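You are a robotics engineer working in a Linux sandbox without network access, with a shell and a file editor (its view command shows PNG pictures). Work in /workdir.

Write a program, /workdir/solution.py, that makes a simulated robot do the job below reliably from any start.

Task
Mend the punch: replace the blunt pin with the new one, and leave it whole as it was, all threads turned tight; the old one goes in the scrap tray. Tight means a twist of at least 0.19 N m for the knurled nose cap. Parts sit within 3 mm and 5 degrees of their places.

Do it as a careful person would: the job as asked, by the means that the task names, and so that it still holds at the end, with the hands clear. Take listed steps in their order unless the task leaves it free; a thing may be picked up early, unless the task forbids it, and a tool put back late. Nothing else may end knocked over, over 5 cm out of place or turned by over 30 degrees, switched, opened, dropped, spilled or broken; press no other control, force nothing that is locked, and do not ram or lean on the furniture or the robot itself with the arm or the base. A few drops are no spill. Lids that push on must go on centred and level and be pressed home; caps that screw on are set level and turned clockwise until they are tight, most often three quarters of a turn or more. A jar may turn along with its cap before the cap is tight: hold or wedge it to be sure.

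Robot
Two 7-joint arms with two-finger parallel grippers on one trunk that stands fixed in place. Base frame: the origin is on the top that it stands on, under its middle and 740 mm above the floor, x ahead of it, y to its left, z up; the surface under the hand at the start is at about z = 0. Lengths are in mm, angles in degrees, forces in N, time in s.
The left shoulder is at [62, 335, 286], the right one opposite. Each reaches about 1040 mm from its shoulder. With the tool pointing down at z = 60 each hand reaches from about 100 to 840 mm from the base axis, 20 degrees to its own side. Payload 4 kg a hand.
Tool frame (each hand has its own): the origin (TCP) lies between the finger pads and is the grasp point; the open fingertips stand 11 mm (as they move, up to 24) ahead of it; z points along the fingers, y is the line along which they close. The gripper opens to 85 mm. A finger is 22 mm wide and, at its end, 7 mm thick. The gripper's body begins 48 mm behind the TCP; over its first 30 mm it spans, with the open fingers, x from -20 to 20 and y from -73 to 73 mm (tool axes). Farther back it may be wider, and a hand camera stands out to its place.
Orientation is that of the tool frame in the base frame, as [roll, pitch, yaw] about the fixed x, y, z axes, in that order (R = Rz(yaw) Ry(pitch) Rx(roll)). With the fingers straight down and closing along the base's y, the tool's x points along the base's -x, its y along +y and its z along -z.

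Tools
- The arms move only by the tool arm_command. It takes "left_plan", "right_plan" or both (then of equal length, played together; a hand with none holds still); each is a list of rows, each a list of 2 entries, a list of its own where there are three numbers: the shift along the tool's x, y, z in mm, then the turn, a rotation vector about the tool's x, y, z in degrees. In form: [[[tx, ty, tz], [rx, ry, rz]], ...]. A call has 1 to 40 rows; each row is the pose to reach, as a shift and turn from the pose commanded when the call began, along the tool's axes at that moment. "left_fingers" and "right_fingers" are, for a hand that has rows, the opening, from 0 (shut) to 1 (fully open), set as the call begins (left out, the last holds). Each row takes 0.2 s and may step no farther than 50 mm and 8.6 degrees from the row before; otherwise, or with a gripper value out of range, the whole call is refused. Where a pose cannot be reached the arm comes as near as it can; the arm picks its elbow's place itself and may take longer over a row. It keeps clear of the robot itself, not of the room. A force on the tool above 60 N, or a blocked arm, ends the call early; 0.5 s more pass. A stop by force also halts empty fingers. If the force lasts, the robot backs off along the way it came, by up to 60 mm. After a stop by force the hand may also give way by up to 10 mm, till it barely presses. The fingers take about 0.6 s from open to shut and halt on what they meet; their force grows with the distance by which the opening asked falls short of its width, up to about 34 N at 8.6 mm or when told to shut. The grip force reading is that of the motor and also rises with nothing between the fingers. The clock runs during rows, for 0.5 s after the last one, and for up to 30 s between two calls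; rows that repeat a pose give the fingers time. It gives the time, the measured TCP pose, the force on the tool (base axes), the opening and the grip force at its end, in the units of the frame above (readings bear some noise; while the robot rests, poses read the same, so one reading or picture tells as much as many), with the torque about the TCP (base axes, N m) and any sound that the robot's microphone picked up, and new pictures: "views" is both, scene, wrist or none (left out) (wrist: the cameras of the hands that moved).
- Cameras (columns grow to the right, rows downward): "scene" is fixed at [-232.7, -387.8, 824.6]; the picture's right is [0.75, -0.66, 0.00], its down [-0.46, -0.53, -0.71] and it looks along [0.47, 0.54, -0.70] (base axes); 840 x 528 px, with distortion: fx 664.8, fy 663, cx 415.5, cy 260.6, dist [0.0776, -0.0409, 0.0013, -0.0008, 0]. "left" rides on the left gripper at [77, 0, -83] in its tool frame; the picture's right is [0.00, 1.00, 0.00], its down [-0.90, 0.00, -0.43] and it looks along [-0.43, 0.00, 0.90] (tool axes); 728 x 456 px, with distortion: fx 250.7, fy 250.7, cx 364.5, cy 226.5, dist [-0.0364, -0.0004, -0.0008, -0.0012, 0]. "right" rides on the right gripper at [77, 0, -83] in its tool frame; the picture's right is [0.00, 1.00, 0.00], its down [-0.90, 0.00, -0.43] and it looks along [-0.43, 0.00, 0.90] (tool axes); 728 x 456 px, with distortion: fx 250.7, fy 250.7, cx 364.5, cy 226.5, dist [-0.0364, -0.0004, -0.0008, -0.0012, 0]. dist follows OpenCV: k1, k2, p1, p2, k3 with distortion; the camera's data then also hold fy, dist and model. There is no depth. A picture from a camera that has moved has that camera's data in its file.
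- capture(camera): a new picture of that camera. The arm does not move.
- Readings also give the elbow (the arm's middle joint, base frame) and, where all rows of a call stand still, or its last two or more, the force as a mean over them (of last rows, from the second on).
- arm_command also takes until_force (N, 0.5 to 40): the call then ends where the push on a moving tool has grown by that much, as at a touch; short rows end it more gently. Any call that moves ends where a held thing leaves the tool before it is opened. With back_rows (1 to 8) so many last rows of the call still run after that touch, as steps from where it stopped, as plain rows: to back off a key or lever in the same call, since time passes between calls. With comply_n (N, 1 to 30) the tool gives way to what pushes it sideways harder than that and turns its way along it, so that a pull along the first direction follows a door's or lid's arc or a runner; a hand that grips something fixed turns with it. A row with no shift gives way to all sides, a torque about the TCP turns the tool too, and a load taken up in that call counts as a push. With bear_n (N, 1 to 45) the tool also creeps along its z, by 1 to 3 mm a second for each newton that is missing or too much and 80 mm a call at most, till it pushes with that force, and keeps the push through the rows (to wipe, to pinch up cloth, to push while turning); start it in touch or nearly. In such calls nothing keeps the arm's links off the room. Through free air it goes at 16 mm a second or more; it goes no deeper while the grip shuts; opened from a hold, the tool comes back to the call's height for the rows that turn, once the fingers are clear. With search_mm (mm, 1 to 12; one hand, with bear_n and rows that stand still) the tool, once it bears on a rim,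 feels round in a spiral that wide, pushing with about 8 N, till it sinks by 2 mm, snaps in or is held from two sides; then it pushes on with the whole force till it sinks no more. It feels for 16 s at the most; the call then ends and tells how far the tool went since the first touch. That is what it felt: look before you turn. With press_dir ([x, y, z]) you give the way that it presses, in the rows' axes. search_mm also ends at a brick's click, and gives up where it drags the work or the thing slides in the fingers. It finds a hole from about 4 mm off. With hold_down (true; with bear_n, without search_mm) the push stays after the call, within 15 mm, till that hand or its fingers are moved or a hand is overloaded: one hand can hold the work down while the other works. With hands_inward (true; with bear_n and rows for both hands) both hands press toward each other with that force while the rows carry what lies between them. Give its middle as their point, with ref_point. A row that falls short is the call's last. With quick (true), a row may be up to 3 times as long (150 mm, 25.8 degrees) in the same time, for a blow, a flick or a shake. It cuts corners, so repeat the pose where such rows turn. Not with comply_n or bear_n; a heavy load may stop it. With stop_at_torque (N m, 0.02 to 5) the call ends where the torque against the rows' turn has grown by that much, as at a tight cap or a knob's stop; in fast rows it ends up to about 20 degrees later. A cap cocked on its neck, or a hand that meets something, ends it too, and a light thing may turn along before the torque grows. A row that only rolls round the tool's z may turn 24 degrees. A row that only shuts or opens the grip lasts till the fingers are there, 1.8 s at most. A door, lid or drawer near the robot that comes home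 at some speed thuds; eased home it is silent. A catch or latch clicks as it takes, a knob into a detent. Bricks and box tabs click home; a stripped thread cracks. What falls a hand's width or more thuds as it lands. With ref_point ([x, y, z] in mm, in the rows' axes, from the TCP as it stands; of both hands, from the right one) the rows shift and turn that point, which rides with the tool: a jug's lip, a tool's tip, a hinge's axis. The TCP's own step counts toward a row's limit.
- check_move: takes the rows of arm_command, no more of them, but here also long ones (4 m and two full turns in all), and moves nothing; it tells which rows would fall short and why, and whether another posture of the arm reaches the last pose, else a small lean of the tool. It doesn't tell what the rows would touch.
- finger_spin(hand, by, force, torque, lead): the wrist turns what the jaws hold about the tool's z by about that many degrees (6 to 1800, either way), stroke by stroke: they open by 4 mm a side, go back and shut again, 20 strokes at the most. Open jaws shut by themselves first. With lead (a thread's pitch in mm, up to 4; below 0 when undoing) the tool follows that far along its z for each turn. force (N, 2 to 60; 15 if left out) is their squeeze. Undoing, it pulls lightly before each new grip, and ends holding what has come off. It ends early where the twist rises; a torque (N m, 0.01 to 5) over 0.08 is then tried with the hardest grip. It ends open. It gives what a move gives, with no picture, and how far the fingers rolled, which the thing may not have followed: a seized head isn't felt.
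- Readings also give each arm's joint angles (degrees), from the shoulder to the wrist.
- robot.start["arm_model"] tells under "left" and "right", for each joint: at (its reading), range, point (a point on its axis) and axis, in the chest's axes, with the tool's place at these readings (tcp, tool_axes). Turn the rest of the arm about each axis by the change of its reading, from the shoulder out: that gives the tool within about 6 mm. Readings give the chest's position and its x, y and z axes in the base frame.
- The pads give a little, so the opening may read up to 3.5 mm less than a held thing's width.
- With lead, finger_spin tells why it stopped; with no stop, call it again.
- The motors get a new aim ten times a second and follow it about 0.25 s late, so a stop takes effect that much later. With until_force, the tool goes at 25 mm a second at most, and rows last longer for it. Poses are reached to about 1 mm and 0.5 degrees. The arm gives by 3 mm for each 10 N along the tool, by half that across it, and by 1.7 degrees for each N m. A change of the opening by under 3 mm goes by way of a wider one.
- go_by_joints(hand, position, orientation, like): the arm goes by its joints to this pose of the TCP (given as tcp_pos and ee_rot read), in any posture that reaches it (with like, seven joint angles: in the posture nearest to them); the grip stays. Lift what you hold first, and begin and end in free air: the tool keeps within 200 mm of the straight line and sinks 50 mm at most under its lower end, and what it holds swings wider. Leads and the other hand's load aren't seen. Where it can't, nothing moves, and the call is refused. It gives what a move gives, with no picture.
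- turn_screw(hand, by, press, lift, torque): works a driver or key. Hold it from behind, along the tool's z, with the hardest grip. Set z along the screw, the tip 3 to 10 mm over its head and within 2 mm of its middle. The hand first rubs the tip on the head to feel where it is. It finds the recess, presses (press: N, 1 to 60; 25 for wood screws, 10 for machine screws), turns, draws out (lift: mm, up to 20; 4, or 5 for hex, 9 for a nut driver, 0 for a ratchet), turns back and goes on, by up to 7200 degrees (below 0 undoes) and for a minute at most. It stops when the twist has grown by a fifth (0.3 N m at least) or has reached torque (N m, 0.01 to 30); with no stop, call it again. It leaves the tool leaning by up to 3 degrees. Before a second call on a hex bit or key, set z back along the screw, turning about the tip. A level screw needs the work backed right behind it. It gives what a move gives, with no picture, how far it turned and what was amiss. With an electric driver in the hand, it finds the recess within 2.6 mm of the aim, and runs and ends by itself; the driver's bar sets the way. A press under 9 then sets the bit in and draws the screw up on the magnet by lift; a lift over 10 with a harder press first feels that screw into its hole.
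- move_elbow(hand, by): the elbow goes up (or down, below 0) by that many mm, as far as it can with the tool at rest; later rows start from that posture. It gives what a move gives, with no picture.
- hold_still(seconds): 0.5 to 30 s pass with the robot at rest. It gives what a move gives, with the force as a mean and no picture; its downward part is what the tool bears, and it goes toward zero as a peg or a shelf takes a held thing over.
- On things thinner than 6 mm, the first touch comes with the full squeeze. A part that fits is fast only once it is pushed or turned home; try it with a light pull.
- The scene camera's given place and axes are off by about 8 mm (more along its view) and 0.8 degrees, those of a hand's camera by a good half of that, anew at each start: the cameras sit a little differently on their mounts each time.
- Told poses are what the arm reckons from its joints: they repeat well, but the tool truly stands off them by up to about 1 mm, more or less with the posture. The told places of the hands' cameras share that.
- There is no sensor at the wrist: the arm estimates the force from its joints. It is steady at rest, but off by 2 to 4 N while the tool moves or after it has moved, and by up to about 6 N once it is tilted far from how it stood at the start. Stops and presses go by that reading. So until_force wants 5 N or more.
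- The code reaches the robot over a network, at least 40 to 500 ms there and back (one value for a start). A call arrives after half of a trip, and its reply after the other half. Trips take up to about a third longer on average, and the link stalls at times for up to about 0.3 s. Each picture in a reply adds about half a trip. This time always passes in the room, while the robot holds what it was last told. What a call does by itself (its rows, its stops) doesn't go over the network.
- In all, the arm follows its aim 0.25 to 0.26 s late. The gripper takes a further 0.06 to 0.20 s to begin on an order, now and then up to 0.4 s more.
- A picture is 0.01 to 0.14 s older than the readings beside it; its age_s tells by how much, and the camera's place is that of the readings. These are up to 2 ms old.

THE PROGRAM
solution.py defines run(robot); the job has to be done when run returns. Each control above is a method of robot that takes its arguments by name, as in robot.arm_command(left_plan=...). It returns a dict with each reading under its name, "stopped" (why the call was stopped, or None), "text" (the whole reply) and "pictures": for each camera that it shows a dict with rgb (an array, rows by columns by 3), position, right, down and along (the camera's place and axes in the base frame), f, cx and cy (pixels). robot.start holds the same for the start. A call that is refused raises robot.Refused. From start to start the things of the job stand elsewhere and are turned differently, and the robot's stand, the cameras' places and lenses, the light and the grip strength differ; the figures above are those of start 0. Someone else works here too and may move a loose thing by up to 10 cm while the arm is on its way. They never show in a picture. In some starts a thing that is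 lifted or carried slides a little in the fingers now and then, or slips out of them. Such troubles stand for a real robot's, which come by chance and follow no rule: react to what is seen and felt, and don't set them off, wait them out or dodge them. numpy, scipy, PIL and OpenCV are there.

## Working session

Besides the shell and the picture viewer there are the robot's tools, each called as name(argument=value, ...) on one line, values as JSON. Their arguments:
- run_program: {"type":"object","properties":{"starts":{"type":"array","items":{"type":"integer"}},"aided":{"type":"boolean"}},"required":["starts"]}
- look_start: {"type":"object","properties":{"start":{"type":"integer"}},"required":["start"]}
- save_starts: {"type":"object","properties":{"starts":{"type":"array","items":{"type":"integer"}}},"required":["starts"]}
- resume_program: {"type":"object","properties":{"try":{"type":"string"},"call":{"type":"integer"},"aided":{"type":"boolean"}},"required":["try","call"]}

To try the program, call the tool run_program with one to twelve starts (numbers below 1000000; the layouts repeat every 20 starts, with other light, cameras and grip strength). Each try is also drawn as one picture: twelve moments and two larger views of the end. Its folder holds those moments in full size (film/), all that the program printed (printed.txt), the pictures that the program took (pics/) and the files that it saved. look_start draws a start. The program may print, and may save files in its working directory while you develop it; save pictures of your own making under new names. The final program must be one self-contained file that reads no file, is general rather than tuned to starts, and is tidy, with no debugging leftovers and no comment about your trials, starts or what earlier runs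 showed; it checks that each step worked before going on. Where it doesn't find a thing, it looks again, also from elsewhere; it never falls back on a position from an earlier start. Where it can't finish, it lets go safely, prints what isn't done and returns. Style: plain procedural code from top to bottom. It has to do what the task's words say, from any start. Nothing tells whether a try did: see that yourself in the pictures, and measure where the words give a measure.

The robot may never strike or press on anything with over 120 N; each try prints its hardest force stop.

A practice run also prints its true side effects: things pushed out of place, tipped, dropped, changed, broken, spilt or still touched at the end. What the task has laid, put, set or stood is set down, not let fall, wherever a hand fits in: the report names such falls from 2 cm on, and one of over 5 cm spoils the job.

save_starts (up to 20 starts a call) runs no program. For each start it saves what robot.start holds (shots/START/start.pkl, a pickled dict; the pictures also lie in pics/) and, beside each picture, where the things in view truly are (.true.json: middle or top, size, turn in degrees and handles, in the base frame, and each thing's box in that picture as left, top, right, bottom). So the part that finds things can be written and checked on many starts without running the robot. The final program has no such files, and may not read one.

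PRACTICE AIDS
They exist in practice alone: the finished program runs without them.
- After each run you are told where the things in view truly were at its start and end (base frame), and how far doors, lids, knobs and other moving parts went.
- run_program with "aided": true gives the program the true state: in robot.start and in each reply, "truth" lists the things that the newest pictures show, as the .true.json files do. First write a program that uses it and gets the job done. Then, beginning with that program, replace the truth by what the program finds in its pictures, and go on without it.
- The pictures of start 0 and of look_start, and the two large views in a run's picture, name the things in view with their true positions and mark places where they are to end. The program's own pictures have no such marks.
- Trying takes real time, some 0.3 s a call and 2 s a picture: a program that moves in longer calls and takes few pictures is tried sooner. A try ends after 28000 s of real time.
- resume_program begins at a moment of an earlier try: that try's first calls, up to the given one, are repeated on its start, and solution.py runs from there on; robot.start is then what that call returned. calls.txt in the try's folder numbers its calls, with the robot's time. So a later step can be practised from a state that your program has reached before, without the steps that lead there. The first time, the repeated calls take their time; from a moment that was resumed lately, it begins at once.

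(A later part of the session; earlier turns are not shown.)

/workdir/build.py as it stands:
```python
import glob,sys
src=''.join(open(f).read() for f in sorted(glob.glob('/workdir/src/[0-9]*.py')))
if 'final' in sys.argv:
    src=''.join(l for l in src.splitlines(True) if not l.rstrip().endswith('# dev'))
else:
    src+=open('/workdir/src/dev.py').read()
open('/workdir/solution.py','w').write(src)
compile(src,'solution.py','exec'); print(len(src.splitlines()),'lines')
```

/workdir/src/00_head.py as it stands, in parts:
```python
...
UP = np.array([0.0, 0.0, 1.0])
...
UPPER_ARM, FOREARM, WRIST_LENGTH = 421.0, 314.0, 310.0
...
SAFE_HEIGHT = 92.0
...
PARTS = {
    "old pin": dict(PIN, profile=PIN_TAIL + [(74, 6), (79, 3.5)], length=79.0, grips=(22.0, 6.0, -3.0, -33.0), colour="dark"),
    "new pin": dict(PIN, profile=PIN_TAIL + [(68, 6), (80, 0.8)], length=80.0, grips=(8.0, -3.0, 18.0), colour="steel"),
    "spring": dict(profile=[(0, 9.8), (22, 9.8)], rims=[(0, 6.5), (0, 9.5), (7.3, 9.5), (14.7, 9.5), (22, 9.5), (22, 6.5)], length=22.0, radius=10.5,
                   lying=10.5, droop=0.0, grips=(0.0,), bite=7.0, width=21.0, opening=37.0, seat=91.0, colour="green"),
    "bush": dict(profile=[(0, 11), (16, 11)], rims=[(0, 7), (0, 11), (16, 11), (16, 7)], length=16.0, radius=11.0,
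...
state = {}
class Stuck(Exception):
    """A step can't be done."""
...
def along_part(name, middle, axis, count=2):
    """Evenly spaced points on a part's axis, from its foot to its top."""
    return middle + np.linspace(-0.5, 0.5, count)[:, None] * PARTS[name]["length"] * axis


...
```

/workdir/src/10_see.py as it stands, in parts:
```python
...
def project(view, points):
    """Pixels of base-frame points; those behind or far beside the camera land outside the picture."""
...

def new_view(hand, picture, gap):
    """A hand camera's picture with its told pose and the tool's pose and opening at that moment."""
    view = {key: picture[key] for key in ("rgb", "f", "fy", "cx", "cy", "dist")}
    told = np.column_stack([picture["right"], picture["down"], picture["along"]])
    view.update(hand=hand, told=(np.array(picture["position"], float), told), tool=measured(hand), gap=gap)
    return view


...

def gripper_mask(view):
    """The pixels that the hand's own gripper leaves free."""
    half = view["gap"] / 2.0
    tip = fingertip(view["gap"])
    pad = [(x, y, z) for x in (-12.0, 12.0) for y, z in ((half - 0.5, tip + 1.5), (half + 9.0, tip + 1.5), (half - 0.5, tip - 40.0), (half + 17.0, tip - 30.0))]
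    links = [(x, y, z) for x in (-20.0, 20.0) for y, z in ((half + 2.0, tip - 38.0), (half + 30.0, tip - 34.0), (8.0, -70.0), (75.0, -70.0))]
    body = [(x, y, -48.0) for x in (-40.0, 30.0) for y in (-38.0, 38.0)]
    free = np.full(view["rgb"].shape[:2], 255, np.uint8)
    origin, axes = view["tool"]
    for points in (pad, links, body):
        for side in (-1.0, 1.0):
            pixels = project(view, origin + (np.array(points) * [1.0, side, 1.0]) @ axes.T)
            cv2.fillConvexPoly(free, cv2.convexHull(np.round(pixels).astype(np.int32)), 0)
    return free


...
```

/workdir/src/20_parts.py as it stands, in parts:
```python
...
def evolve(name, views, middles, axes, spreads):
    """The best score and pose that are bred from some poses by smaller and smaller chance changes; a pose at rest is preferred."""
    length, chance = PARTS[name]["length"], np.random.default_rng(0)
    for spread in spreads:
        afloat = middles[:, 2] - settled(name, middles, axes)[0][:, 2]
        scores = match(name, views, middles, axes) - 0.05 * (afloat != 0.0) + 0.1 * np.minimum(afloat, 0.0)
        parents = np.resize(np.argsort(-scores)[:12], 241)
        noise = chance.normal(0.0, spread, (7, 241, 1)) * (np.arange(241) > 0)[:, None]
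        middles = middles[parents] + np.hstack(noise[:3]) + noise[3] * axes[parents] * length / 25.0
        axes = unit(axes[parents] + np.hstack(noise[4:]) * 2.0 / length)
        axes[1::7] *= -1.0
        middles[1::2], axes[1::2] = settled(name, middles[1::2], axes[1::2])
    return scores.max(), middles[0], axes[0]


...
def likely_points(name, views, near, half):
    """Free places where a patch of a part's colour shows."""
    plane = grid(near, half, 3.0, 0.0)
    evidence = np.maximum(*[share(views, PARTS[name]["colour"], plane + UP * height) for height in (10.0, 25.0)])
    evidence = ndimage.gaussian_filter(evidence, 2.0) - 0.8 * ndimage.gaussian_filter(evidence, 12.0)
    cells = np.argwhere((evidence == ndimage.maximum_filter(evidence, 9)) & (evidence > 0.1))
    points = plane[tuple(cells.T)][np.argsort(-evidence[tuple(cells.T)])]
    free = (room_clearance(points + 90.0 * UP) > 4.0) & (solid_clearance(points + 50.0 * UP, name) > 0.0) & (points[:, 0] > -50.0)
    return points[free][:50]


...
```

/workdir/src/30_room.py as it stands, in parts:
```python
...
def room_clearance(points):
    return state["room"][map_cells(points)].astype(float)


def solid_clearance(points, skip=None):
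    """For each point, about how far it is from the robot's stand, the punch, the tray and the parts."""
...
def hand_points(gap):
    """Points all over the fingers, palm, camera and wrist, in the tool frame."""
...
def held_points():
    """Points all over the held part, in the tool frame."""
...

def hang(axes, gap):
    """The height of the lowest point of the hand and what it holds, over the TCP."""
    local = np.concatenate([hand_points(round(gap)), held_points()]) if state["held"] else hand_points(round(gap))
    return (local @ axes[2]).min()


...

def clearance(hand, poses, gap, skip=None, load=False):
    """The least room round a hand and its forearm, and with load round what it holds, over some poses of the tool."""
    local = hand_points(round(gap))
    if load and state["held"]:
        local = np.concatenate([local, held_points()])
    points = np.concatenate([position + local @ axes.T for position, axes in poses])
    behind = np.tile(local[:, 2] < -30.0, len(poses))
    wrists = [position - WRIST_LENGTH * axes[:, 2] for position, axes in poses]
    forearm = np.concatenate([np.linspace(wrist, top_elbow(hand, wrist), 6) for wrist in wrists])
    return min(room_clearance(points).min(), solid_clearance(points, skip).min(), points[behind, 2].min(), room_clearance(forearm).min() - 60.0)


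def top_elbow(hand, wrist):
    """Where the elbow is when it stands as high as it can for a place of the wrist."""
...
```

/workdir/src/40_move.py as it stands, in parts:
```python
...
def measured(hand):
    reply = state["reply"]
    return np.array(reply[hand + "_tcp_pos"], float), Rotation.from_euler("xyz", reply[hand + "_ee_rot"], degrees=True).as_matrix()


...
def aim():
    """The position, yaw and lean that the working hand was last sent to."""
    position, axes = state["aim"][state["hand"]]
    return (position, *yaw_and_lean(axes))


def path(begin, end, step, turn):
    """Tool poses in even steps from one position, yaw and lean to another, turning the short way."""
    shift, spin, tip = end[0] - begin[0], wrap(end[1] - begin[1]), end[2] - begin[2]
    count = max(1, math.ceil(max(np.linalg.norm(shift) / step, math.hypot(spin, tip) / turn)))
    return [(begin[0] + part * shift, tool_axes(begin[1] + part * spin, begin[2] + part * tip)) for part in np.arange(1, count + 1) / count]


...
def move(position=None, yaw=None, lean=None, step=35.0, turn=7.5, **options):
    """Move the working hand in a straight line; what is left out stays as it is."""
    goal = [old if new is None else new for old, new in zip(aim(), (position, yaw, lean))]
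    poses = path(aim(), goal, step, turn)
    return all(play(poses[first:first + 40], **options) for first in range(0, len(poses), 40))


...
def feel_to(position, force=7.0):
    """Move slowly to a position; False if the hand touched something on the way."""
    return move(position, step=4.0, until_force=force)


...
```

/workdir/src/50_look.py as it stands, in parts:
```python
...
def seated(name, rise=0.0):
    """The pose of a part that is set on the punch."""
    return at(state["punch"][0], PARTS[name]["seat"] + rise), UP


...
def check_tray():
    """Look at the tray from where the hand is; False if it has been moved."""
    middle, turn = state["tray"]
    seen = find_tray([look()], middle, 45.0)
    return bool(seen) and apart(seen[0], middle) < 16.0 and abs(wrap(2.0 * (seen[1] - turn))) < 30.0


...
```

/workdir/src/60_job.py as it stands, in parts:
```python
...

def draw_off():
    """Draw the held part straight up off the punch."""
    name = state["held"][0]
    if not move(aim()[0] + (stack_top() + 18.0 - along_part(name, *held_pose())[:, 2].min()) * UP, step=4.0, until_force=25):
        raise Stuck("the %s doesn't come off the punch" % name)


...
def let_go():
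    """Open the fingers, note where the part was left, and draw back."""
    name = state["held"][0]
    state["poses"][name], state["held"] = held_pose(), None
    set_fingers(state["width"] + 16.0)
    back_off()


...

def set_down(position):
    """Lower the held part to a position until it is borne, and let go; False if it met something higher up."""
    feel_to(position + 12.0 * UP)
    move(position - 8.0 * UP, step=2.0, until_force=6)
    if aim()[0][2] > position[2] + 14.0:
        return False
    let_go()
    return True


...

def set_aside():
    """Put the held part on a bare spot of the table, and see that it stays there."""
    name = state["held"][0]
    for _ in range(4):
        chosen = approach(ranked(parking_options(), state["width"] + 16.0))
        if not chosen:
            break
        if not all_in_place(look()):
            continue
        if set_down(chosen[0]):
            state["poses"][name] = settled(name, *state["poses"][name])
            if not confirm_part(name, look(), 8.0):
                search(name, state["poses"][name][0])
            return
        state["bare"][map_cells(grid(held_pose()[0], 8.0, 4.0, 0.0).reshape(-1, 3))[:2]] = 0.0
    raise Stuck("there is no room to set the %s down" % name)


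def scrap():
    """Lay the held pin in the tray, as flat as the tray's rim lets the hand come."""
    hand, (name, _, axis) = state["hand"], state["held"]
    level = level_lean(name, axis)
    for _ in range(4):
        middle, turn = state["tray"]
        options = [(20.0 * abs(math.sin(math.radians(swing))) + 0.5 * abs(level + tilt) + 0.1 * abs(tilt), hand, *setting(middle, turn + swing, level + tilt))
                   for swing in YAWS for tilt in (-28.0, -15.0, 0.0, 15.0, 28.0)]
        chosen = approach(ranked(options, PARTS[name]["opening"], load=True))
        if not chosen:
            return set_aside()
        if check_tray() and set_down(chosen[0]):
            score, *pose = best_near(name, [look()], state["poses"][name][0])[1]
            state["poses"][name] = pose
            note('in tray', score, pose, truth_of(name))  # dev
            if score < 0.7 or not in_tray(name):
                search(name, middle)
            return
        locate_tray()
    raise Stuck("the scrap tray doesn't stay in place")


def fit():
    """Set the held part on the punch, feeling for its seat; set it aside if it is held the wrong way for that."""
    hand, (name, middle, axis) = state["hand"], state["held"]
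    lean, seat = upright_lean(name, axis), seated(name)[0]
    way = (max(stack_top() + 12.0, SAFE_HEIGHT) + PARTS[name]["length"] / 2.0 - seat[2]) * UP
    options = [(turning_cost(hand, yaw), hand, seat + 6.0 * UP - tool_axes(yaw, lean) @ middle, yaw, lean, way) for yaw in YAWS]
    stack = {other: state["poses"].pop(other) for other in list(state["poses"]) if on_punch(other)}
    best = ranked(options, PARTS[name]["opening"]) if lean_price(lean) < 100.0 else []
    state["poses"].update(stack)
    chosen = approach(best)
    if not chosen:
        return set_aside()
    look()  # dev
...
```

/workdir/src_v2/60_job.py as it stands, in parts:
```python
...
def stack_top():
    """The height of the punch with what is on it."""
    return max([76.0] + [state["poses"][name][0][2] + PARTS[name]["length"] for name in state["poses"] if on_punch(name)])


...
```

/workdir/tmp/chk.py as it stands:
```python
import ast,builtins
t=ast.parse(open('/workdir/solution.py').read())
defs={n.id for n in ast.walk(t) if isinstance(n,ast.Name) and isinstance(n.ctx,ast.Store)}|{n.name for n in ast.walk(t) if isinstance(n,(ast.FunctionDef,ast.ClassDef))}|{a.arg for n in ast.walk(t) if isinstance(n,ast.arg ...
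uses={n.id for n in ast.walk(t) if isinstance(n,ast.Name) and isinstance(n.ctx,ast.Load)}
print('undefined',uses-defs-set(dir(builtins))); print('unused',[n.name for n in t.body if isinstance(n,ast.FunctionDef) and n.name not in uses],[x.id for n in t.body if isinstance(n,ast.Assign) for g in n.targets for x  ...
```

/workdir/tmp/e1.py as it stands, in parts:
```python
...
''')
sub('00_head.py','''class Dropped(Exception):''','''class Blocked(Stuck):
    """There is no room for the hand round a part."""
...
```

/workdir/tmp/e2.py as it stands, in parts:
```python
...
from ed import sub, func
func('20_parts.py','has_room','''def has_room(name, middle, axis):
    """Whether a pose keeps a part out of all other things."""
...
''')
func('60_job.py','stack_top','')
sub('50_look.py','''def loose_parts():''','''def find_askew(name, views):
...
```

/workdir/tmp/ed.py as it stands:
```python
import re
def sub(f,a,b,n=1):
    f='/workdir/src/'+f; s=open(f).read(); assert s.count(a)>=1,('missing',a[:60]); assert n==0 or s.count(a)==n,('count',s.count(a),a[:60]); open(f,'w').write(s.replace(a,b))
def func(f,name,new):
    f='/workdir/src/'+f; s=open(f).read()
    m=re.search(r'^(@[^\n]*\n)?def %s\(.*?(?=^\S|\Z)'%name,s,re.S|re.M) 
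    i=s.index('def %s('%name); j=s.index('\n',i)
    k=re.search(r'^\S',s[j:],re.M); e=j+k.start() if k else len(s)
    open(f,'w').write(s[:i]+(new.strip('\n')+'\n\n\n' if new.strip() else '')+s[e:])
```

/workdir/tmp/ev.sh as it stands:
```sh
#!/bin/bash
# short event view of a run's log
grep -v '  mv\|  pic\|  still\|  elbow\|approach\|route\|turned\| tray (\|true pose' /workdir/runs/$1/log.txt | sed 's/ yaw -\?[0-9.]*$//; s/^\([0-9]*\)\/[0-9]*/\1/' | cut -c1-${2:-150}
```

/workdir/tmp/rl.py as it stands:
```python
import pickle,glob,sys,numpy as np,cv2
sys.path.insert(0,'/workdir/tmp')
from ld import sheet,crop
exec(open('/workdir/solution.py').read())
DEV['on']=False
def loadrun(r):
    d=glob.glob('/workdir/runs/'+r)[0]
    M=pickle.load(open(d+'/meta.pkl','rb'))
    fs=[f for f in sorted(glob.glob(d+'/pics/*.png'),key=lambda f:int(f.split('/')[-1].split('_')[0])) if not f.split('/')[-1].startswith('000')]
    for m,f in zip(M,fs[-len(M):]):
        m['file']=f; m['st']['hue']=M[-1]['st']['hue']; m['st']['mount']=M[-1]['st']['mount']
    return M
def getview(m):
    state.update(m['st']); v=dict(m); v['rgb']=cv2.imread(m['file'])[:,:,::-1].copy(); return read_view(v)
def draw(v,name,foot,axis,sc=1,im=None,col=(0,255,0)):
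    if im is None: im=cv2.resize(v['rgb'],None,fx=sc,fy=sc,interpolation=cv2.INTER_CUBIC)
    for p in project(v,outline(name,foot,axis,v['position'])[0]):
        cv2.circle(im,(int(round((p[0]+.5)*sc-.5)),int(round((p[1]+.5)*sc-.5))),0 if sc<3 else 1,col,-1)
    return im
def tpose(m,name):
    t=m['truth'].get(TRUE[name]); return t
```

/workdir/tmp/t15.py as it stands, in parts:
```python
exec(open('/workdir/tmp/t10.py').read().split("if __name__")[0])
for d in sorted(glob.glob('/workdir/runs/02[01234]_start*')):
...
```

```bash
cd /workdir; cat > tmp/e3.py <<'EOF'
import sys; sys.path.insert(0,'/workdir/tmp')
from ed import sub, func
sub('20_parts.py','''a pose at rest is preferred."""''','''a pose at rest and the right way up is preferred."""''')
sub('20_parts.py','''- 0.05 * (afloat != 0.0) + 0.1 * np.minimum(afloat, 0.0)''','''- 0.05 * (afloat != 0.0) + 0.1 * np.minimum(afloat, 0.0) - 0.1 * (axes[:, 2] < -0.7)''')
sub('30_room.py','''def hang(axes, gap):''','''def slack():
    """How much lower than it was gripped the held part may hang after sliding in the fingers."""
    return 0.3 * PARTS[state["held"][0]]["length"]


def hang(axes, gap):''')
func('30_room.py','clearance','''def clearance(hand, poses, gap, skip=None, load=False):
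    """The least room round a hand and its forearm, and with load round what it holds, over some poses of the tool."""
    local = hand_points(round(gap))
    points = np.concatenate([position + local @ axes.T for position, axes in poses])
    lowest = points[np.tile(local[:, 2] < -30.0, len(poses)), 2].min()
    if load and state["held"]:
        carried = np.concatenate([position + held_points() @ axes.T for position, axes in poses])
        points = np.concatenate([points, carried, carried - slack() * UP])
    wrists = [position - WRIST_LENGTH * axes[:, 2] for position, axes in poses]
    forearm = np.concatenate([np.linspace(wrist, top_elbow(hand, wrist), 6) for wrist in wrists])
    return min(room_clearance(points).min(), solid_clearance(points, skip).min(), lowest, room_clearance(forearm).min() - 60.0)
''')
func('60_job.py','draw_off','''def draw_off():
    """Draw the held part straight up off the punch, from as deep as its seat."""
    name = state["held"][0]
    if not move(aim()[0] + (stack_top() + 18.0 - along_part(name, *seated(name))[0, 2]) * UP, step=4.0, until_force=25):
        raise Stuck("the %s doesn't come off the punch" % name)
''')
func('60_job.py','set_down','''def set_down(position, leeway):
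    """Lower the held part to a position until it is borne, and let go; False if it met something more than a leeway higher up."""
    if feel_to(position + 12.0 * UP):
        move(position - 8.0 * UP, step=2.0, until_force=6)
    if aim()[0][2] > position[2] + leeway:
        return False
    let_go()
    return True
''')
sub('60_job.py','''        if set_down(chosen[0]):
            state["poses"][name] = settled''','''        if set_down(chosen[0], slack() + 22.0):
            state["poses"][name] = settled''')
sub('60_job.py','''    """Lay the held pin in the tray, as flat as the tray's rim lets the hand come."""''','''    """Lay the held pin in the tray, as flat as the tray's rim lets the hand come; set it aside for a new grasp if that fails."""''')
sub('60_job.py','''    for _ in range(4):
        middle, turn = state["tray"]''','''    for _ in range(3):
        middle, turn = state["tray"]''')
sub('60_job.py','''            return set_aside()
        if check_tray() and set_down(chosen[0]):''','''            break
        if check_tray() and set_down(chosen[0], 14.0):''')
sub('60_job.py','''    raise Stuck("the scrap tray doesn't stay in place")''','''    set_aside()''')
sub('60_job.py','''    way = (max(stack_top() + 12.0, SAFE_HEIGHT) + PARTS[name]["length"] / 2.0 - seat[2]) * UP''','''    way = (stack_top() + 8.0 + slack() + PARTS[name]["length"] / 2.0 - seat[2]) * UP''')
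EOF
python tmp/e3.py; python build.py; python tmp/chk.py; grep -n "def fit()" -A32 src/60_job.py
```

```text
1592 lines
undefined set()
unused ['run'] []
255:def fit():
256-    """Set the held part on the punch, feeling for its seat; set it aside if it is held the wrong way for that."""
257-    hand, (name, middle, axis) = state["hand"], state["held"]
258-    lean, seat = upright_lean(name, axis), seated(name)[0]
259-    way = (stack_top() + 8.0 + slack() + PARTS[name]["length"] / 2.0 - seat[2]) * UP
260-    options = [(turning_cost(hand, yaw), hand, seat + 6.0 * UP - tool_axes(yaw, lean) @ middle, yaw, lean, way) for yaw in YAWS]
261-    stack = {other: state["poses"].pop(other) for other in list(state["poses"]) if on_punch(other)}
262-    best = ranked(options, PARTS[name]["opening"]) if lean_price(lean) < 100.0 else []
263-    state["poses"].update(stack)
264-    chosen = approach(best)
265-    if not chosen:
266-        return set_aside()
267-    look()  # dev
268-    position = chosen[0] - 6.0 * UP
269-    position = position + dev_offset(name)  # dev
270-    glide(at(position, aim()[0][2]))
271-    move(position - 6.0 * UP, step=3.0, until_force=7)
272-    if aim()[0][2] > position[2] + 9.0:
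273-        down = state["aim"][hand][1].T @ -UP
274-        play([state["aim"][hand]] * 3, bear_n=6, search_mm=5, press_dir=down.tolist())
275-    note('fit', name, aim()[0] - position)  # dev
276-    if aim()[0][2] > position[2] + 14.0:
277-        if name == "cap" and aim()[0][2] > position[2] + 40.0:
278-            state["held"] = name, middle, -axis
279-        draw_off()
280-        return set_aside()
281-    let_go()
282-    if not find_on_punch(name, [look()]):
283-        search(name, seat)
284-
285-
286-# ---------------------------------------------------------------- the cap's thread
287-
```

```bash
cd /workdir; cat > tmp/e4.py <<'EOF'
import sys; sys.path.insert(0,'/workdir/tmp')
from ed import sub, func
sub('60_job.py','''    if feel_to(position + 12.0 * UP):
        move(position - 8.0 * UP, step=2.0, until_force=6)
''','''    feel_to(position + 12.0 * UP)
    move(position - 8.0 * UP, step=2.0, until_force=6)
''')
sub('60_job.py','stack_top() + 8.0 + slack()','stack_top() + 10.0 + slack()')
EOF
python tmp/e4.py; python build.py
```

```text
1592 lines
```

run_program(starts=[79,67,68,69,70,71,72,73], aided=true)

```text
start 79: the program ran to its end; ended at 569 s after 329 calls; force stops 0; side effects: none; picture: runs/025_start79/film.png
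truly, at the start (base frame, mm): new pin middle [222.0, 234.0, 9.0], turned -129.0 degrees; knurled nose cap middle [203.0, -70.0, 94.0], turned -90.0 degrees; blunt pin middle [203.0, -70.0, 97.0], turned -90.0 degrees; scrap tray top [228.0, -310.0, 4.0], turned -90.0 degrees; marking punch leaflet middle [551.0, -209.0, 133.0], turned -81.0 degrees; scrap tray middle [228.0, -310.0, 14.0], turned -90.0 degrees
truly, at the end (base frame, mm): new pin middle [203.0, -70.0, 97.0], turned -158.0 degrees; knurled nose cap middle [203.0, -70.0, 94.0], turned -96.0 degrees; blunt pin middle [225.0, -310.0, 13.0], turned 7.0 degrees; scrap tray top [228.0, -310.0, 4.0], turned -90.0 degrees; scrap tray middle [228.0, -310.0, 14.0], turned -90.0 degrees; marking punch leaflet middle [551.0, -209.0, 133.0], turned -81.0 degrees
The punch is mended and the old pin is in the scrap tray.

start 67: the program ran to its end; ended at 536 s after 273 calls; force stops 0; side effects: none; picture: runs/025_start67/film.png
truly, at the start (base frame, mm): new pin middle [286.0, 201.0, 40.0], turned -88.0 degrees; knurled nose cap middle [203.0, 130.0, 94.0], turned -90.0 degrees; blunt pin middle [203.0, 130.0, 97.0], turned -90.0 degrees; scrap tray top [228.0, -110.0, 4.0], turned -90.0 degrees; marking punch leaflet middle [555.0, 198.0, 133.0], turned -107.0 degrees; scrap tray middle [228.0, -110.0, 14.0], turned -90.0 degrees
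truly, at the end (base frame, mm): new pin middle [203.0, 130.0, 97.0], turned -103.0 degrees; knurled nose cap middle [203.0, 130.0, 94.0], turned 68.0 degrees; blunt pin middle [219.0, -112.0, 13.0], turned 168.0 degrees; scrap tray top [228.0, -110.0, 4.0], turned -90.0 degrees; scrap tray middle [228.0, -110.0, 14.0], turned -90.0 degrees; marking punch leaflet middle [555.0, 198.0, 133.0], turned -107.0 degrees
The punch is mended and the old pin is in the scrap tray.

start 68: the program ran to its end; ended at 499 s after 272 calls; force stops 0; side effects: none; picture: runs/025_start68/film.png
truly, at the start (base frame, mm): new pin middle [220.0, 51.0, 40.0], turned 156.0 degrees; knurled nose cap middle [153.0, -70.0, 94.0], turned -90.0 degrees; blunt pin middle [153.0, -70.0, 97.0], turned -90.0 degrees; scrap tray top [178.0, -310.0, 4.0], turned -90.0 degrees; marking punch leaflet middle [488.0, 10.0, 133.0], turned -104.0 degrees; scrap tray middle [178.0, -310.0, 14.0], turned -90.0 degrees
truly, at the end (base frame, mm): new pin middle [153.0, -70.0, 97.0], turned 157.0 degrees; knurled nose cap middle [153.0, -70.0, 94.0], turned 110.0 degrees; blunt pin middle [178.0, -312.0, 13.0], turned 167.0 degrees; scrap tray top [178.0, -310.0, 4.0], turned -90.0 degrees; scrap tray middle [178.0, -310.0, 14.0], turned -90.0 degrees; marking punch leaflet middle [488.0, 10.0, 133.0], turned -104.0 degrees
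The punch is mended and the old pin is in the scrap tray.

start 69: the program ran to its end; ended at 500 s after 274 calls; force stops 0; side effects: none; picture: runs/025_start69/film.png
truly, at the start (base frame, mm): new pin middle [145.0, 19.0, 40.0], turned 177.0 degrees; knurled nose cap middle [253.0, -20.0, 94.0], turned -90.0 degrees; blunt pin middle [253.0, -20.0, 97.0], turned -90.0 degrees; scrap tray top [278.0, -260.0, 4.0], turned -90.0 degrees; marking punch leaflet middle [528.0, -105.0, 133.0], turned -106.0 degrees; scrap tray middle [278.0, -260.0, 14.0], turned -90.0 degrees
truly, at the end (base frame, mm): new pin middle [253.0, -20.0, 97.0], turned 178.0 degrees; knurled nose cap middle [253.0, -20.0, 94.0], turned 60.0 degrees; blunt pin middle [274.0, -259.0, 13.0], turned -2.0 degrees; scrap tray top [278.0, -260.0, 4.0], turned -90.0 degrees; marking punch leaflet middle [528.0, -105.0, 133.0], turned -106.0 degrees; scrap tray middle [278.0, -260.0, 14.0], turned -90.0 degrees
The punch is mended and the old pin is in the scrap tray.

start 70: the program ran to its end; ended at 489 s after 270 calls; force stops 0; side effects: none; picture: runs/025_start70/film.png
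truly, at the start (base frame, mm): new pin middle [227.0, -87.0, 40.0], turned -170.0 degrees; knurled nose cap middle [153.0, -70.0, 94.0], turned -90.0 degrees; blunt pin middle [153.0, -70.0, 97.0], turned -90.0 degrees; scrap tray top [178.0, -310.0, 4.0], turned -90.0 degrees; marking punch leaflet middle [514.0, 45.0, 133.0], turned -93.0 degrees
truly, at the end (base frame, mm): new pin middle [153.0, -70.0, 97.0], turned -167.0 degrees; knurled nose cap middle [153.0, -70.0, 94.0], turned -92.0 degrees; blunt pin middle [181.0, -307.0, 13.0], turned 172.0 degrees; scrap tray top [178.0, -310.0, 4.0], turned -90.0 degrees; scrap tray middle [178.0, -310.0, 14.0], turned -90.0 degrees; marking punch leaflet middle [514.0, 45.0, 133.0], turned -93.0 degrees
The punch is mended and the old pin is in the scrap tray.

start 71: the program ran to its end; ended at 492 s after 267 calls; force stops 0; side effects: none; picture: runs/025_start71/film.png
truly, at the start (base frame, mm): new pin middle [482.0, -3.0, 40.0], turned -97.0 degrees; knurled nose cap middle [470.0, -97.0, 94.0], turned 0.0 degrees; blunt pin middle [470.0, -97.0, 97.0], turned 0.0 degrees; scrap tray top [710.0, -72.0, 4.0], turned 0.0 degrees; marking punch leaflet middle [452.0, 187.0, 133.0], turned -8.0 degrees
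truly, at the end (base frame, mm): new pin middle [470.0, -97.0, 97.0], turned -97.0 degrees; knurled nose cap middle [470.0, -97.0, 94.0], turned -172.0 degrees; blunt pin middle [707.0, -71.0, 13.0], turned -81.0 degrees; scrap tray top [710.0, -72.0, 4.0], turned 0.0 degrees; marking punch leaflet middle [452.0, 187.0, 133.0], turned -8.0 degrees; scrap tray middle [710.0, -72.0, 14.0], turned 0.0 degrees
The punch is mended and the old pin is in the scrap tray.

start 72: the program ran to its end; ended at 541 s after 267 calls; force stops 0; side effects: none; picture: runs/025_start72/film.png
truly, at the start (base frame, mm): new pin middle [82.0, -20.0, 40.0], turned 161.0 degrees; knurled nose cap middle [203.0, 30.0, 94.0], turned -90.0 degrees; blunt pin middle [203.0, 30.0, 97.0], turned -90.0 degrees; scrap tray top [228.0, -210.0, 4.0], turned -90.0 degrees; marking punch leaflet middle [534.0, -21.0, 133.0], turned -92.0 degrees; scrap tray middle [228.0, -210.0, 14.0], turned -90.0 degrees
truly, at the end (base frame, mm): new pin middle [203.0, 30.0, 97.0], turned 161.0 degrees; knurled nose cap middle [203.0, 30.0, 94.0], turned -99.0 degrees; blunt pin middle [226.0, -208.0, 13.0], turned -1.0 degrees; scrap tray top [228.0, -210.0, 4.0], turned -90.0 degrees; scrap tray middle [228.0, -210.0, 14.0], turned -90.0 degrees; marking punch leaflet middle [534.0, -21.0, 133.0], turned -92.0 degrees
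The punch is mended and the old pin is in the scrap tray.

start 73: the program ran to its end; ended at 547 s after 283 calls; force stops 0; side effects: none; picture: runs/025_start73/film.png
truly, at the start (base frame, mm): new pin middle [215.0, 133.0, 40.0], turned 166.0 degrees; knurled nose cap middle [203.0, 30.0, 94.0], turned -90.0 degrees; blunt pin middle [203.0, 30.0, 97.0], turned -90.0 degrees; scrap tray top [228.0, -210.0, 4.0], turned -90.0 degrees; marking punch leaflet middle [506.0, -81.0, 133.0], turned -84.0 degrees; scrap tray middle [228.0, -210.0, 14.0], turned -90.0 degrees
truly, at the end (base frame, mm): new pin middle [203.0, 30.0, 97.0], turned 166.0 degrees; knurled nose cap middle [203.0, 30.0, 94.0], turned 56.0 degrees; blunt pin middle [226.0, -205.0, 13.0], turned -174.0 degrees; scrap tray top [228.0, -210.0, 4.0], turned -90.0 degrees; scrap tray middle [228.0, -210.0, 14.0], turned -90.0 degrees; marking punch leaflet middle [506.0, -81.0, 133.0], turned -84.0 degrees
The punch is mended and the old pin is in the scrap tray.
```

```bash
cd /workdir; cat > tmp/tr.sh <<'EOF'
#!/bin/bash
# troubles only
for d in /workdir/runs/$1; do r=$(basename $d); echo "## $r"; bash /workdir/tmp/ev.sh $r ${2:-150} | awk '/=====/{next} /calibrate|first sight/{next} /SEARCH new pin/ && !s {s=1; next} /confirm/{ if ($0 ~ /pin/) sc=$5; else sc=$4; if (sc>0.6) next} /on punch/{ if ($0 ~ /pin/) sc=$6; else sc=$5; if (sc>0.45) next} / fit /{ n=split($0,a,/[][ ]+/); if (a[n-1]<3 && a[n-1]>-3) next} /in tray/{ if ($4>0.75) next} /down/{next} {print}'; done
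EOF
bash tmp/tr.sh '025_*'
```

```text
## 025_start67
212 DROPPED bush [405.0 -69.2 199.2]
233 SEARCH bush [405.0 -69.2 0.00] (18 19 20) ((355.0 -37.0 8.0) 0 -124.0)
233 sighting bush (1.29 [355.0 -37.5 8.0] [0.00 0.00 1.00]) TRUE [355.0, -37.0, 8.0] tilt 0
532 tight -0.08 0.34 -0.03
## 025_start68
496 tight 0.10 0.55 0.05
## 025_start69
406 fit cap [1.04 0.19 3.9]
497 tight 0.09 0.50 -0.07
## 025_start70
382 fit cap [0.38 0.18 4.4]
486 tight -0.08 0.37 -0.04
## 025_start71
489 tight -0.01 0.40 0.05
## 025_start72
537 tight -0.01 0.58 0.05
## 025_start73
544 tight -0.03 0.52 -0.18
## 025_start79
176 DROPPED bush [203.9 -70.4 200.1]
187 SEARCH bush [203.9 -70.4 0.00] (18 19 20) ((203.0 -70.0 110.0) 0 -104.0)
310 SEARCH bush [328.3 27.4 0.00] (29 30 31) ((328.0 28.0 8.0) 0 -74.0)
310 sighting bush (0.74 [328.9 27.7 8.0] [0.00 0.00 1.00]) TRUE [328.0, 28.0, 8.0] tilt 0
566 tight -0.08 0.42 -0.23
```

```bash
cd /workdir; bash tmp/ev.sh 025_start79 170 | sed -n 5,40p; grep "still" runs/025_start79/log.txt | cut -c1-120; cat > tmp/drops.py <<'EOF'
import glob,re
for f in sorted(glob.glob('/workdir/runs/*/log.txt')):
    L=open(f).read().split('\n')
    for i,l in enumerate(L):
        if 'DROPPED' in l:
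            inj='INJECTED' in L[i-1]
            nxt=next((m for m in L[i:] if 'SEARCH' in m),'')
            if not inj: print(f.split('/')[-2],l[:60],'|',re.sub(r'.*\) \(\(','(',nxt)[:50])
EOF
python tmp/drops.py
```

```text
62 ===== take the cap off
161 confirm cap 1.27 [331.9 -96.4 29.0] [0.00 0.00 1.00] shift [2.70 -1.00 0.00] TRUE [330.0, -95.0, 29.0] tilt 0
161 ===== take the bush off
176 DROPPED bush [203.9 -70.4 200.1]
187 SEARCH bush [203.9 -70.4 0.00] (18 19 20) ((203.0 -70.0 110.0) 0 -104.0)
187 on punch bush 0.93 -1.50 TRUE [203.0, -70.0, 110.0] tilt 0
214 confirm bush 1.31 [328.3 27.4 8.0] [0.00 0.00 1.00] shift [-0.60 -1.30 0.00] TRUE [328.0, 28.0, 8.0] tilt 0
214 ===== take the spring off
245 confirm spring 1.22 [202.7 52.5 11.0] [0.00 0.00 1.00] shift [-0.40 -1.40 0.00] TRUE [203.0, 54.0, 11.0] tilt 0
245 ===== scrap the old pin
276 in tray 0.88 ([226.0 -311.1 12.7] [-0.06 0.99 -0.10]) TRUE [225.0, -310.0, 13.0] tilt 95
276 ===== fit the new pin
282 confirm new pin 1.04 [224.4 233.2 8.7] [-0.96 0.26 -0.10] shift [1.50 -0.30 0.00] TRUE [222.0, 234.0, 9.0] tilt 95
310 SEARCH bush [328.3 27.4 0.00] (29 30 31) ((328.0 28.0 8.0) 0 -74.0)
310 sighting bush (0.74 [328.9 27.7 8.0] [0.00 0.00 1.00]) TRUE [328.0, 28.0, 8.0] tilt 0
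327 confirm new pin 0.93 [404.3 130.2 8.7] [0.72 0.69 -0.10] shift [1.00 -0.30 0.00] TRUE [406.0, 133.0, 9.0] tilt 95
340 confirm new pin 1.19 [406.7 132.6 8.7] [0.70 0.70 -0.10] shift [2.40 2.40 0.00] TRUE [406.0, 133.0, 9.0] tilt 95
386 fit new pin [1.19 0.32 -0.15]
389 on punch new pin 0.68 0.50 TRUE [203.0, -70.0, 97.0] tilt 0
389 ===== fit the spring
396 confirm spring 1.28 [204.8 53.7 11.0] [0.00 0.00 1.00] shift [2.10 1.20 0.00] TRUE [203.0, 54.0, 11.0] tilt 0
401 confirm spring 1.26 [204.8 53.3 11.0] [0.00 0.00 1.00] shift [0.00 -0.38 0.00] TRUE [203.0, 54.0, 11.0] tilt 0
417 fit spring [0.49 0.28 -0.19]
420 on punch spring 0.76 -2.50 TRUE [203.0, -71.0, 91.0] tilt 0
420 ===== fit the bush
425 confirm bush 1.35 [329.5 28.0 8.0] [0.00 0.00 1.00] shift [0.60 0.30 0.00] TRUE [328.0, 28.0, 8.0] tilt 0
431 confirm bush 1.36 [329.9 27.7 8.0] [0.00 0.00 1.00] shift [0.38 -0.38 0.00] TRUE [328.0, 28.0, 8.0] tilt 0
445 fit bush [-0.19 0.36 0.20]
448 on punch bush 0.92 -1.50 TRUE [203.0, -71.0, 110.0] tilt 0
448 ===== fit the cap
452 confirm cap 1.36 [332.2 -95.8 29.0] [0.00 0.00 1.00] shift [0.30 0.60 0.00] TRUE [330.0, -95.0, 29.0] tilt 0
457 confirm cap 1.36 [332.2 -95.4 29.0] [0.00 0.00 1.00] shift [0.00 0.38 0.00] TRUE [330.0, -95.0, 29.0] tilt 0
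475 fit cap [0.48 1.18 -0.10]
478 on punch cap 0.88 1.00 TRUE [203.0, -70.0, 100.0] tilt 0
478 ===== tighten the cap
566 tight -0.08 0.42 -0.23
203/9   still cap 1.10 TRUE [330.0, -95.0, 29.0] tilt 0 yaw -94.0
233/10   still cap 1.50 TRUE [330.0, -95.0, 29.0] tilt 0 yaw -94.0
282/11   still new pin 1.01 TRUE [222.0, 234.0, 9.0] tilt 95 yaw -129.0
282/11   still spring 1.16 TRUE [203.0, 54.0, 11.0] tilt 0 yaw -90.0
299/13   still bush 0.01 TRUE [328.0, 28.0, 8.0] tilt 0 yaw -74.0
340/16   still new pin 1.19 TRUE [406.0, 133.0, 9.0] tilt 95 yaw 110.0
396/17   still cap 1.46 TRUE [330.0, -95.0, 29.0] tilt 0 yaw -94.0
396/17   still spring 1.27 TRUE [203.0, 54.0, 11.0] tilt 0 yaw -90.0
396/17   still bush 1.48 TRUE [328.0, 28.0, 8.0] tilt 0 yaw -74.0
425/18   still bush 1.35 TRUE [328.0, 28.0, 8.0] tilt 0 yaw -74.0
452/18   still cap 1.36 TRUE [330.0, -95.0, 29.0] tilt 0 yaw -94.0
019_start28 364/152 DROPPED new pin [150.6 -69.8 95.4] | 
019_start30 234/143 DROPPED bush [293.0 -149.2 111.3] | 
021_start32 1008/34 DROPPED cap [415.2 20.5 110.5] | (407.0 -53.0 19.0) 90 -99.0)
021_start35 570/18 DROPPED cap [373.1 -16.5 93.0] | (374.0 -17.0 29.0) 0 74.0)
021_start36 664/22 DROPPED spring [203.2 209.3 63.8] | (204.0 217.0 10.0) 90 -180.0)
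022_start57 181/9 DROPPED cap [373.9 -90.0 181.2] | (366.0 -70.0 19.0) 90 57.0)
023_start57 207/10 DROPPED bush [253.5 -71.1 148.2] | (253.0 -70.0 110.0) 0 -91.0)
024_start61 360/13 DROPPED cap [278.4 1.25 181.6] | (284.0 2.00 19.0) 90 -103.0)
024_start61 402/18 DROPPED cap [278.4 -45.6 88.2] | (361.0 -2.00 19.0) 90 148.0)
024_start63 232/11 DROPPED spring [378.0 -169.2 75.1] | (374.0 -99.0 11.0) 180 141.0)
024_start64 194/10 DROPPED bush [403.4 180.7 130.3] | (386.0 172.0 8.0) 0 -49.0)
024_start64 344/14 DROPPED bush [385.8 172.3 100.1] | (452.0 87.0 8.0) 180 111.0)
024_start66 206/8 DROPPED bush [202.6 80.0 162.0] | (203.0 80.0 110.0) 0 -89.0)
024_start66 433/14 DROPPED cap [326.6 77.6 121.2] | (327.0 79.0 29.0) 0 90.0)
025_start67 212/9 DROPPED bush [405.0 -69.2 199.2] | (355.0 -37.0 8.0) 0 -124.0)
025_start79 176/8 DROPPED bush [203.9 -70.4 200.1] | (203.0 -70.0 110.0) 0 -104.0)
```

```bash
cd /workdir; cat > tmp/t16.py <<'EOF'
exec(open('/workdir/tmp/t10.py').read().split("if __name__")[0])
M=loadrun('025_start79'); ims=[]
for k in (28,29):
    v=getview(M[k]); im=v['rgb'].copy(); im[v['free']==0]//=2
    p=project(v,np.array([328.,28,8])); cv2.circle(im,tuple(np.round(p).astype(int)),14,(255,0,0),1); ims.append(im)
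cv2.imwrite('/workdir/tmp/o.png',np.hstack(ims)[:,:,::-1])
EOF
python tmp/t16.py
```

```text
(no output)
```

View /workdir/tmp/o.png

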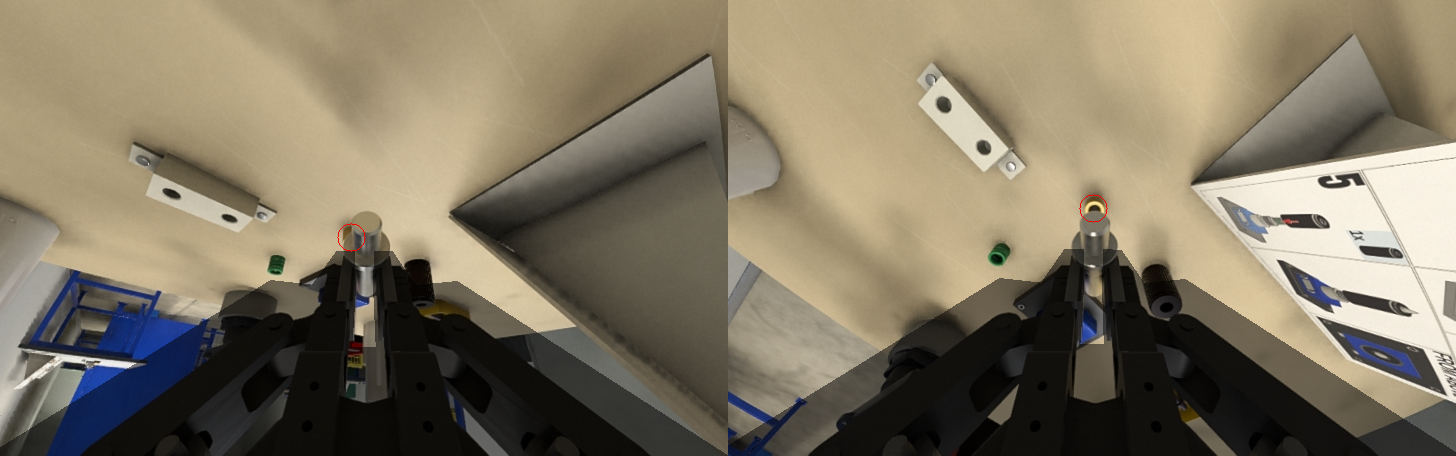

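```bash
cd /workdir; cat > tmp/e5.py <<'EOF'
import sys; sys.path.insert(0,'/workdir/tmp')
from ed import sub, func
sub('00_head.py' if 'def new_view' in open('/workdir/src/00_head.py').read() else '10_see.py','''tool=measured(hand), gap=gap)''','''tool=measured(hand), gap=gap, load=[held_points()] if state["held"] else [])''')
f='00_head.py' if 'def gripper_mask' in open('/workdir/src/00_head.py').read() else '10_see.py'
sub(f,'''for points in (pad, links, body):''','''for points in [pad, links, body] + view["load"]:''')
sub(f,'''"""The pixels that the hand's own gripper leaves free."""''','''"""The pixels that the hand's own gripper and what it holds leave free."""''')
sub(f,'''with its told pose and the tool's pose and opening at that moment''','''with its told pose and the tool's pose, opening and load at that moment''')
sub('60_job.py','''stack_top() + 18.0 - along_part''','''stack_top() + 16.0 + slack() - along_part''')
EOF
python tmp/e5.py; sed -i 's/v=dict(m); v\[/v=dict(m); v.setdefault("load",[]); v[/' tmp/rl.py; python build.py; python tmp/chk.py; grep -n "  mv" runs/025_start67/log.txt | awk -F'[:/]' '$2>=195 && $2<=213' | cut -c1-140
```

```text
1592 lines
undefined set()
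unused ['run'] []
98:195/8   mv l [203.4 129.2 175.2] [45 0] e [0.40 -0.60 -0.12] F [-0.30 -1.90 0.90] Tz 0.05 g 38.1 j [80 3 27 132 -2 46 -96] {'left_fingers
99:196/8   mv l [203.5 129.7 175.2] [45 0] e [0.30 -0.99 -0.12] F [-0.40 -1.70 1.10] Tz 0.06 g 38.1 j [80 3 27 132 -2 46 -96]  
100:199/8   mv l [203.5 129.7 128.3] [45 0] e [-0.00 0.31 0.63] F [-1.40 -0.10 -0.30] Tz -0.12 g 38.1 j [77 10 26 137 -8 34 -89] {'until_for
101:201/8   mv l [203.5 129.7 128.3] [45 0] e [-0.00 0.21 0.33] F [-1.30 0.10 -0.60] Tz -0.08 g 21.3 j [76 10 26 137 -8 34 -89] {'left_finge
102:204/8   mv l [203.5 129.7 180.8] [45 0] e [0.10 0.01 0.23] F [0.00 0.40 -1.80] Tz 0.17 g 21.3 j [79 2 26 132 -1 47 -97] {'until_force': 
104:208/9   mv l [203.5 129.7 218.9] [45 0] e [-0.70 -0.59 -1.12] F [-0.40 0.40 0.00] Tz 0.06 g 21.3 j [79 -2 24 127 1 55 -101]  
105:211/9   mv l [403.7 -70.3 218.9] [0 0] e [1.58 1.11 -1.02] F [-0.20 1.30 0.60] Tz -0.01 g 0.00 j [61 34 21 77 -12 71 -40]  (heard: thud 
```

run_program(starts=[74,75,76,77,78,80,81,82], aided=true)

```text
start 74: the program ran to its end; ended at 503 s after 277 calls; force stops 0; side effects: none; picture: runs/026_start74/film.png
truly, at the start (base frame, mm): new pin middle [115.0, 26.0, 40.0], turned -36.0 degrees; knurled nose cap middle [203.0, 30.0, 94.0], turned -90.0 degrees; blunt pin middle [203.0, 30.0, 97.0], turned -90.0 degrees; scrap tray top [228.0, -210.0, 4.0], turned -90.0 degrees; marking punch leaflet middle [576.0, 49.0, 133.0], turned -79.0 degrees; scrap tray middle [228.0, -210.0, 14.0], turned -90.0 degrees
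truly, at the end (base frame, mm): new pin middle [203.0, 30.0, 97.0], turned -35.0 degrees; knurled nose cap middle [203.0, 30.0, 94.0], turned 97.0 degrees; blunt pin middle [225.0, -202.0, 13.0], turned -6.0 degrees; scrap tray top [228.0, -210.0, 4.0], turned -90.0 degrees; scrap tray middle [228.0, -210.0, 14.0], turned -90.0 degrees; marking punch leaflet middle [576.0, 49.0, 133.0], turned -79.0 degrees
The punch is mended and the old pin is in the scrap tray.

start 75: the program ran to its end; ended at 506 s after 273 calls; force stops 0; side effects: none; picture: runs/026_start75/film.png
truly, at the start (base frame, mm): new pin middle [208.0, 136.0, 40.0], turned -63.0 degrees; knurled nose cap middle [253.0, -20.0, 94.0], turned -90.0 degrees; blunt pin middle [253.0, -20.0, 97.0], turned -90.0 degrees; scrap tray top [278.0, -260.0, 4.0], turned -90.0 degrees; marking punch leaflet middle [581.0, 3.0, 133.0], turned -93.0 degrees; scrap tray middle [278.0, -260.0, 14.0], turned -90.0 degrees
truly, at the end (base frame, mm): new pin middle [253.0, -20.0, 97.0], turned -61.0 degrees; knurled nose cap middle [253.0, -20.0, 94.0], turned 60.0 degrees; blunt pin middle [268.0, -256.0, 13.0], turned 1.0 degrees; scrap tray top [278.0, -260.0, 4.0], turned -90.0 degrees; scrap tray middle [278.0, -260.0, 14.0], turned -90.0 degrees; marking punch leaflet middle [581.0, 3.0, 133.0], turned -93.0 degrees
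The punch is mended and the old pin is in the scrap tray.

start 76: the program ran to its end; ended at 536 s after 266 calls; force stops 0; side effects: none; picture: runs/026_start76/film.png
truly, at the start (base frame, mm): new pin middle [269.0, 168.0, 40.0], turned -120.0 degrees; knurled nose cap middle [203.0, 80.0, 94.0], turned -90.0 degrees; blunt pin middle [203.0, 80.0, 97.0], turned -90.0 degrees; scrap tray top [228.0, -160.0, 4.0], turned -90.0 degrees; marking punch leaflet middle [467.0, -39.0, 133.0], turned -99.0 degrees; scrap tray middle [228.0, -160.0, 14.0], turned -90.0 degrees
truly, at the end (base frame, mm): new pin middle [203.0, 80.0, 97.0], turned -120.0 degrees; knurled nose cap middle [203.0, 80.0, 94.0], turned 92.0 degrees; blunt pin middle [226.0, -156.0, 13.0], turned -171.0 degrees; scrap tray top [228.0, -160.0, 4.0], turned -90.0 degrees; marking punch leaflet middle [467.0, -39.0, 133.0], turned -99.0 degrees; scrap tray middle [228.0, -160.0, 14.0], turned -90.0 degrees
The punch is mended and the old pin is in the scrap tray.

start 77: the program ran to its end; ended at 492 s after 267 calls; force stops 0; side effects: none; picture: runs/026_start77/film.png
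truly, at the start (base frame, mm): new pin middle [237.0, -1.0, 40.0], turned -128.0 degrees; knurled nose cap middle [253.0, -70.0, 94.0], turned -90.0 degrees; blunt pin middle [253.0, -70.0, 97.0], turned -90.0 degrees; scrap tray top [278.0, -310.0, 4.0], turned -90.0 degrees; marking punch leaflet middle [568.0, -26.0, 133.0], turned -75.0 degrees; scrap tray middle [278.0, -310.0, 14.0], turned -90.0 degrees
truly, at the end (base frame, mm): new pin middle [253.0, -70.0, 97.0], turned -128.0 degrees; knurled nose cap middle [253.0, -70.0, 94.0], turned 89.0 degrees; blunt pin middle [279.0, -308.0, 13.0], turned 2.0 degrees; scrap tray top [278.0, -310.0, 4.0], turned -90.0 degrees; scrap tray middle [278.0, -310.0, 14.0], turned -90.0 degrees; marking punch leaflet middle [568.0, -26.0, 133.0], turned -75.0 degrees
The punch is mended and the old pin is in the scrap tray.

start 78: the program ran to its end; ended at 515 s after 271 calls; force stops 0; side effects: none; picture: runs/026_start78/film.png
truly, at the start (base frame, mm): new pin middle [244.0, 145.0, 40.0], turned 154.0 degrees; knurled nose cap middle [203.0, 30.0, 94.0], turned -90.0 degrees; blunt pin middle [203.0, 30.0, 97.0], turned -90.0 degrees; scrap tray top [228.0, -210.0, 4.0], turned -90.0 degrees; marking punch leaflet middle [490.0, 60.0, 133.0], turned -101.0 degrees; scrap tray middle [228.0, -210.0, 14.0], turned -90.0 degrees
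truly, at the end (base frame, mm): new pin middle [203.0, 30.0, 97.0], turned 153.0 degrees; knurled nose cap middle [203.0, 30.0, 94.0], turned -101.0 degrees; blunt pin middle [219.0, -210.0, 13.0], turned 5.0 degrees; scrap tray top [228.0, -210.0, 4.0], turned -90.0 degrees; marking punch leaflet middle [490.0, 60.0, 133.0], turned -101.0 degrees; scrap tray middle [228.0, -210.0, 14.0], turned -90.0 degrees
The punch is mended and the old pin is in the scrap tray.

start 80: the program ran to its end; ended at 655 s after 322 calls; force stops 0; side effects: none; picture: runs/026_start80/film.png
truly, at the start (base frame, mm): new pin middle [112.0, 82.0, 40.0], turned -89.0 degrees; knurled nose cap middle [203.0, 80.0, 94.0], turned -90.0 degrees; blunt pin middle [203.0, 80.0, 97.0], turned -90.0 degrees; scrap tray top [228.0, -160.0, 4.0], turned -90.0 degrees; marking punch leaflet middle [528.0, 160.0, 133.0], turned -96.0 degrees; scrap tray middle [228.0, -160.0, 14.0], turned -90.0 degrees
truly, at the end (base frame, mm): new pin middle [203.0, 80.0, 97.0], turned -89.0 degrees; knurled nose cap middle [203.0, 80.0, 94.0], turned 73.0 degrees; blunt pin middle [230.0, -155.0, 13.0], turned 174.0 degrees; scrap tray top [228.0, -161.0, 4.0], turned -90.0 degrees; scrap tray middle [228.0, -161.0, 14.0], turned -90.0 degrees; marking punch leaflet middle [528.0, 160.0, 133.0], turned -96.0 degrees
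The punch is mended and the old pin is in the scrap tray.

start 81: the program ran to its end; ended at 604 s after 320 calls; force stops 0; side effects: none; picture: runs/026_start81/film.png
truly, at the start (base frame, mm): new pin middle [188.0, -89.0, 40.0], turned -91.0 degrees; knurled nose cap middle [153.0, -20.0, 94.0], turned -90.0 degrees; blunt pin middle [153.0, -20.0, 97.0], turned -90.0 degrees; scrap tray top [178.0, -260.0, 4.0], turned -90.0 degrees; marking punch leaflet middle [494.0, -79.0, 133.0], turned -92.0 degrees; scrap tray middle [178.0, -260.0, 14.0], turned -90.0 degrees
truly, at the end (base frame, mm): new pin middle [153.0, -20.0, 97.0], turned -89.0 degrees; knurled nose cap middle [153.0, -20.0, 94.0], turned 65.0 degrees; blunt pin middle [182.0, -254.0, 13.0], turned 21.0 degrees; scrap tray top [178.0, -260.0, 4.0], turned -90.0 degrees; scrap tray middle [178.0, -260.0, 14.0], turned -90.0 degrees; marking punch leaflet middle [494.0, -79.0, 133.0], turned -92.0 degrees
The punch is mended and the old pin is in the scrap tray.

start 82: the program ran to its end; ended at 552 s after 322 calls; force stops 0; side effects: none; picture: runs/026_start82/film.png
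truly, at the start (base frame, mm): new pin middle [256.0, 208.0, 40.0], turned 126.0 degrees; knurled nose cap middle [203.0, -20.0, 94.0], turned -90.0 degrees; blunt pin middle [203.0, -20.0, 97.0], turned -90.0 degrees; scrap tray top [228.0, -260.0, 4.0], turned -90.0 degrees; marking punch leaflet middle [617.0, 113.0, 133.0], turned -85.0 degrees; scrap tray middle [228.0, -260.0, 14.0], turned -90.0 degrees
truly, at the end (base frame, mm): new pin middle [203.0, -20.0, 97.0], turned 128.0 degrees; knurled nose cap middle [203.0, -20.0, 94.0], turned 35.0 degrees; blunt pin middle [227.0, -257.0, 13.0], turned -180.0 degrees; scrap tray top [228.0, -260.0, 4.0], turned -90.0 degrees; scrap tray middle [228.0, -260.0, 14.0], turned -90.0 degrees
The punch is mended and the old pin is in the scrap tray.
```

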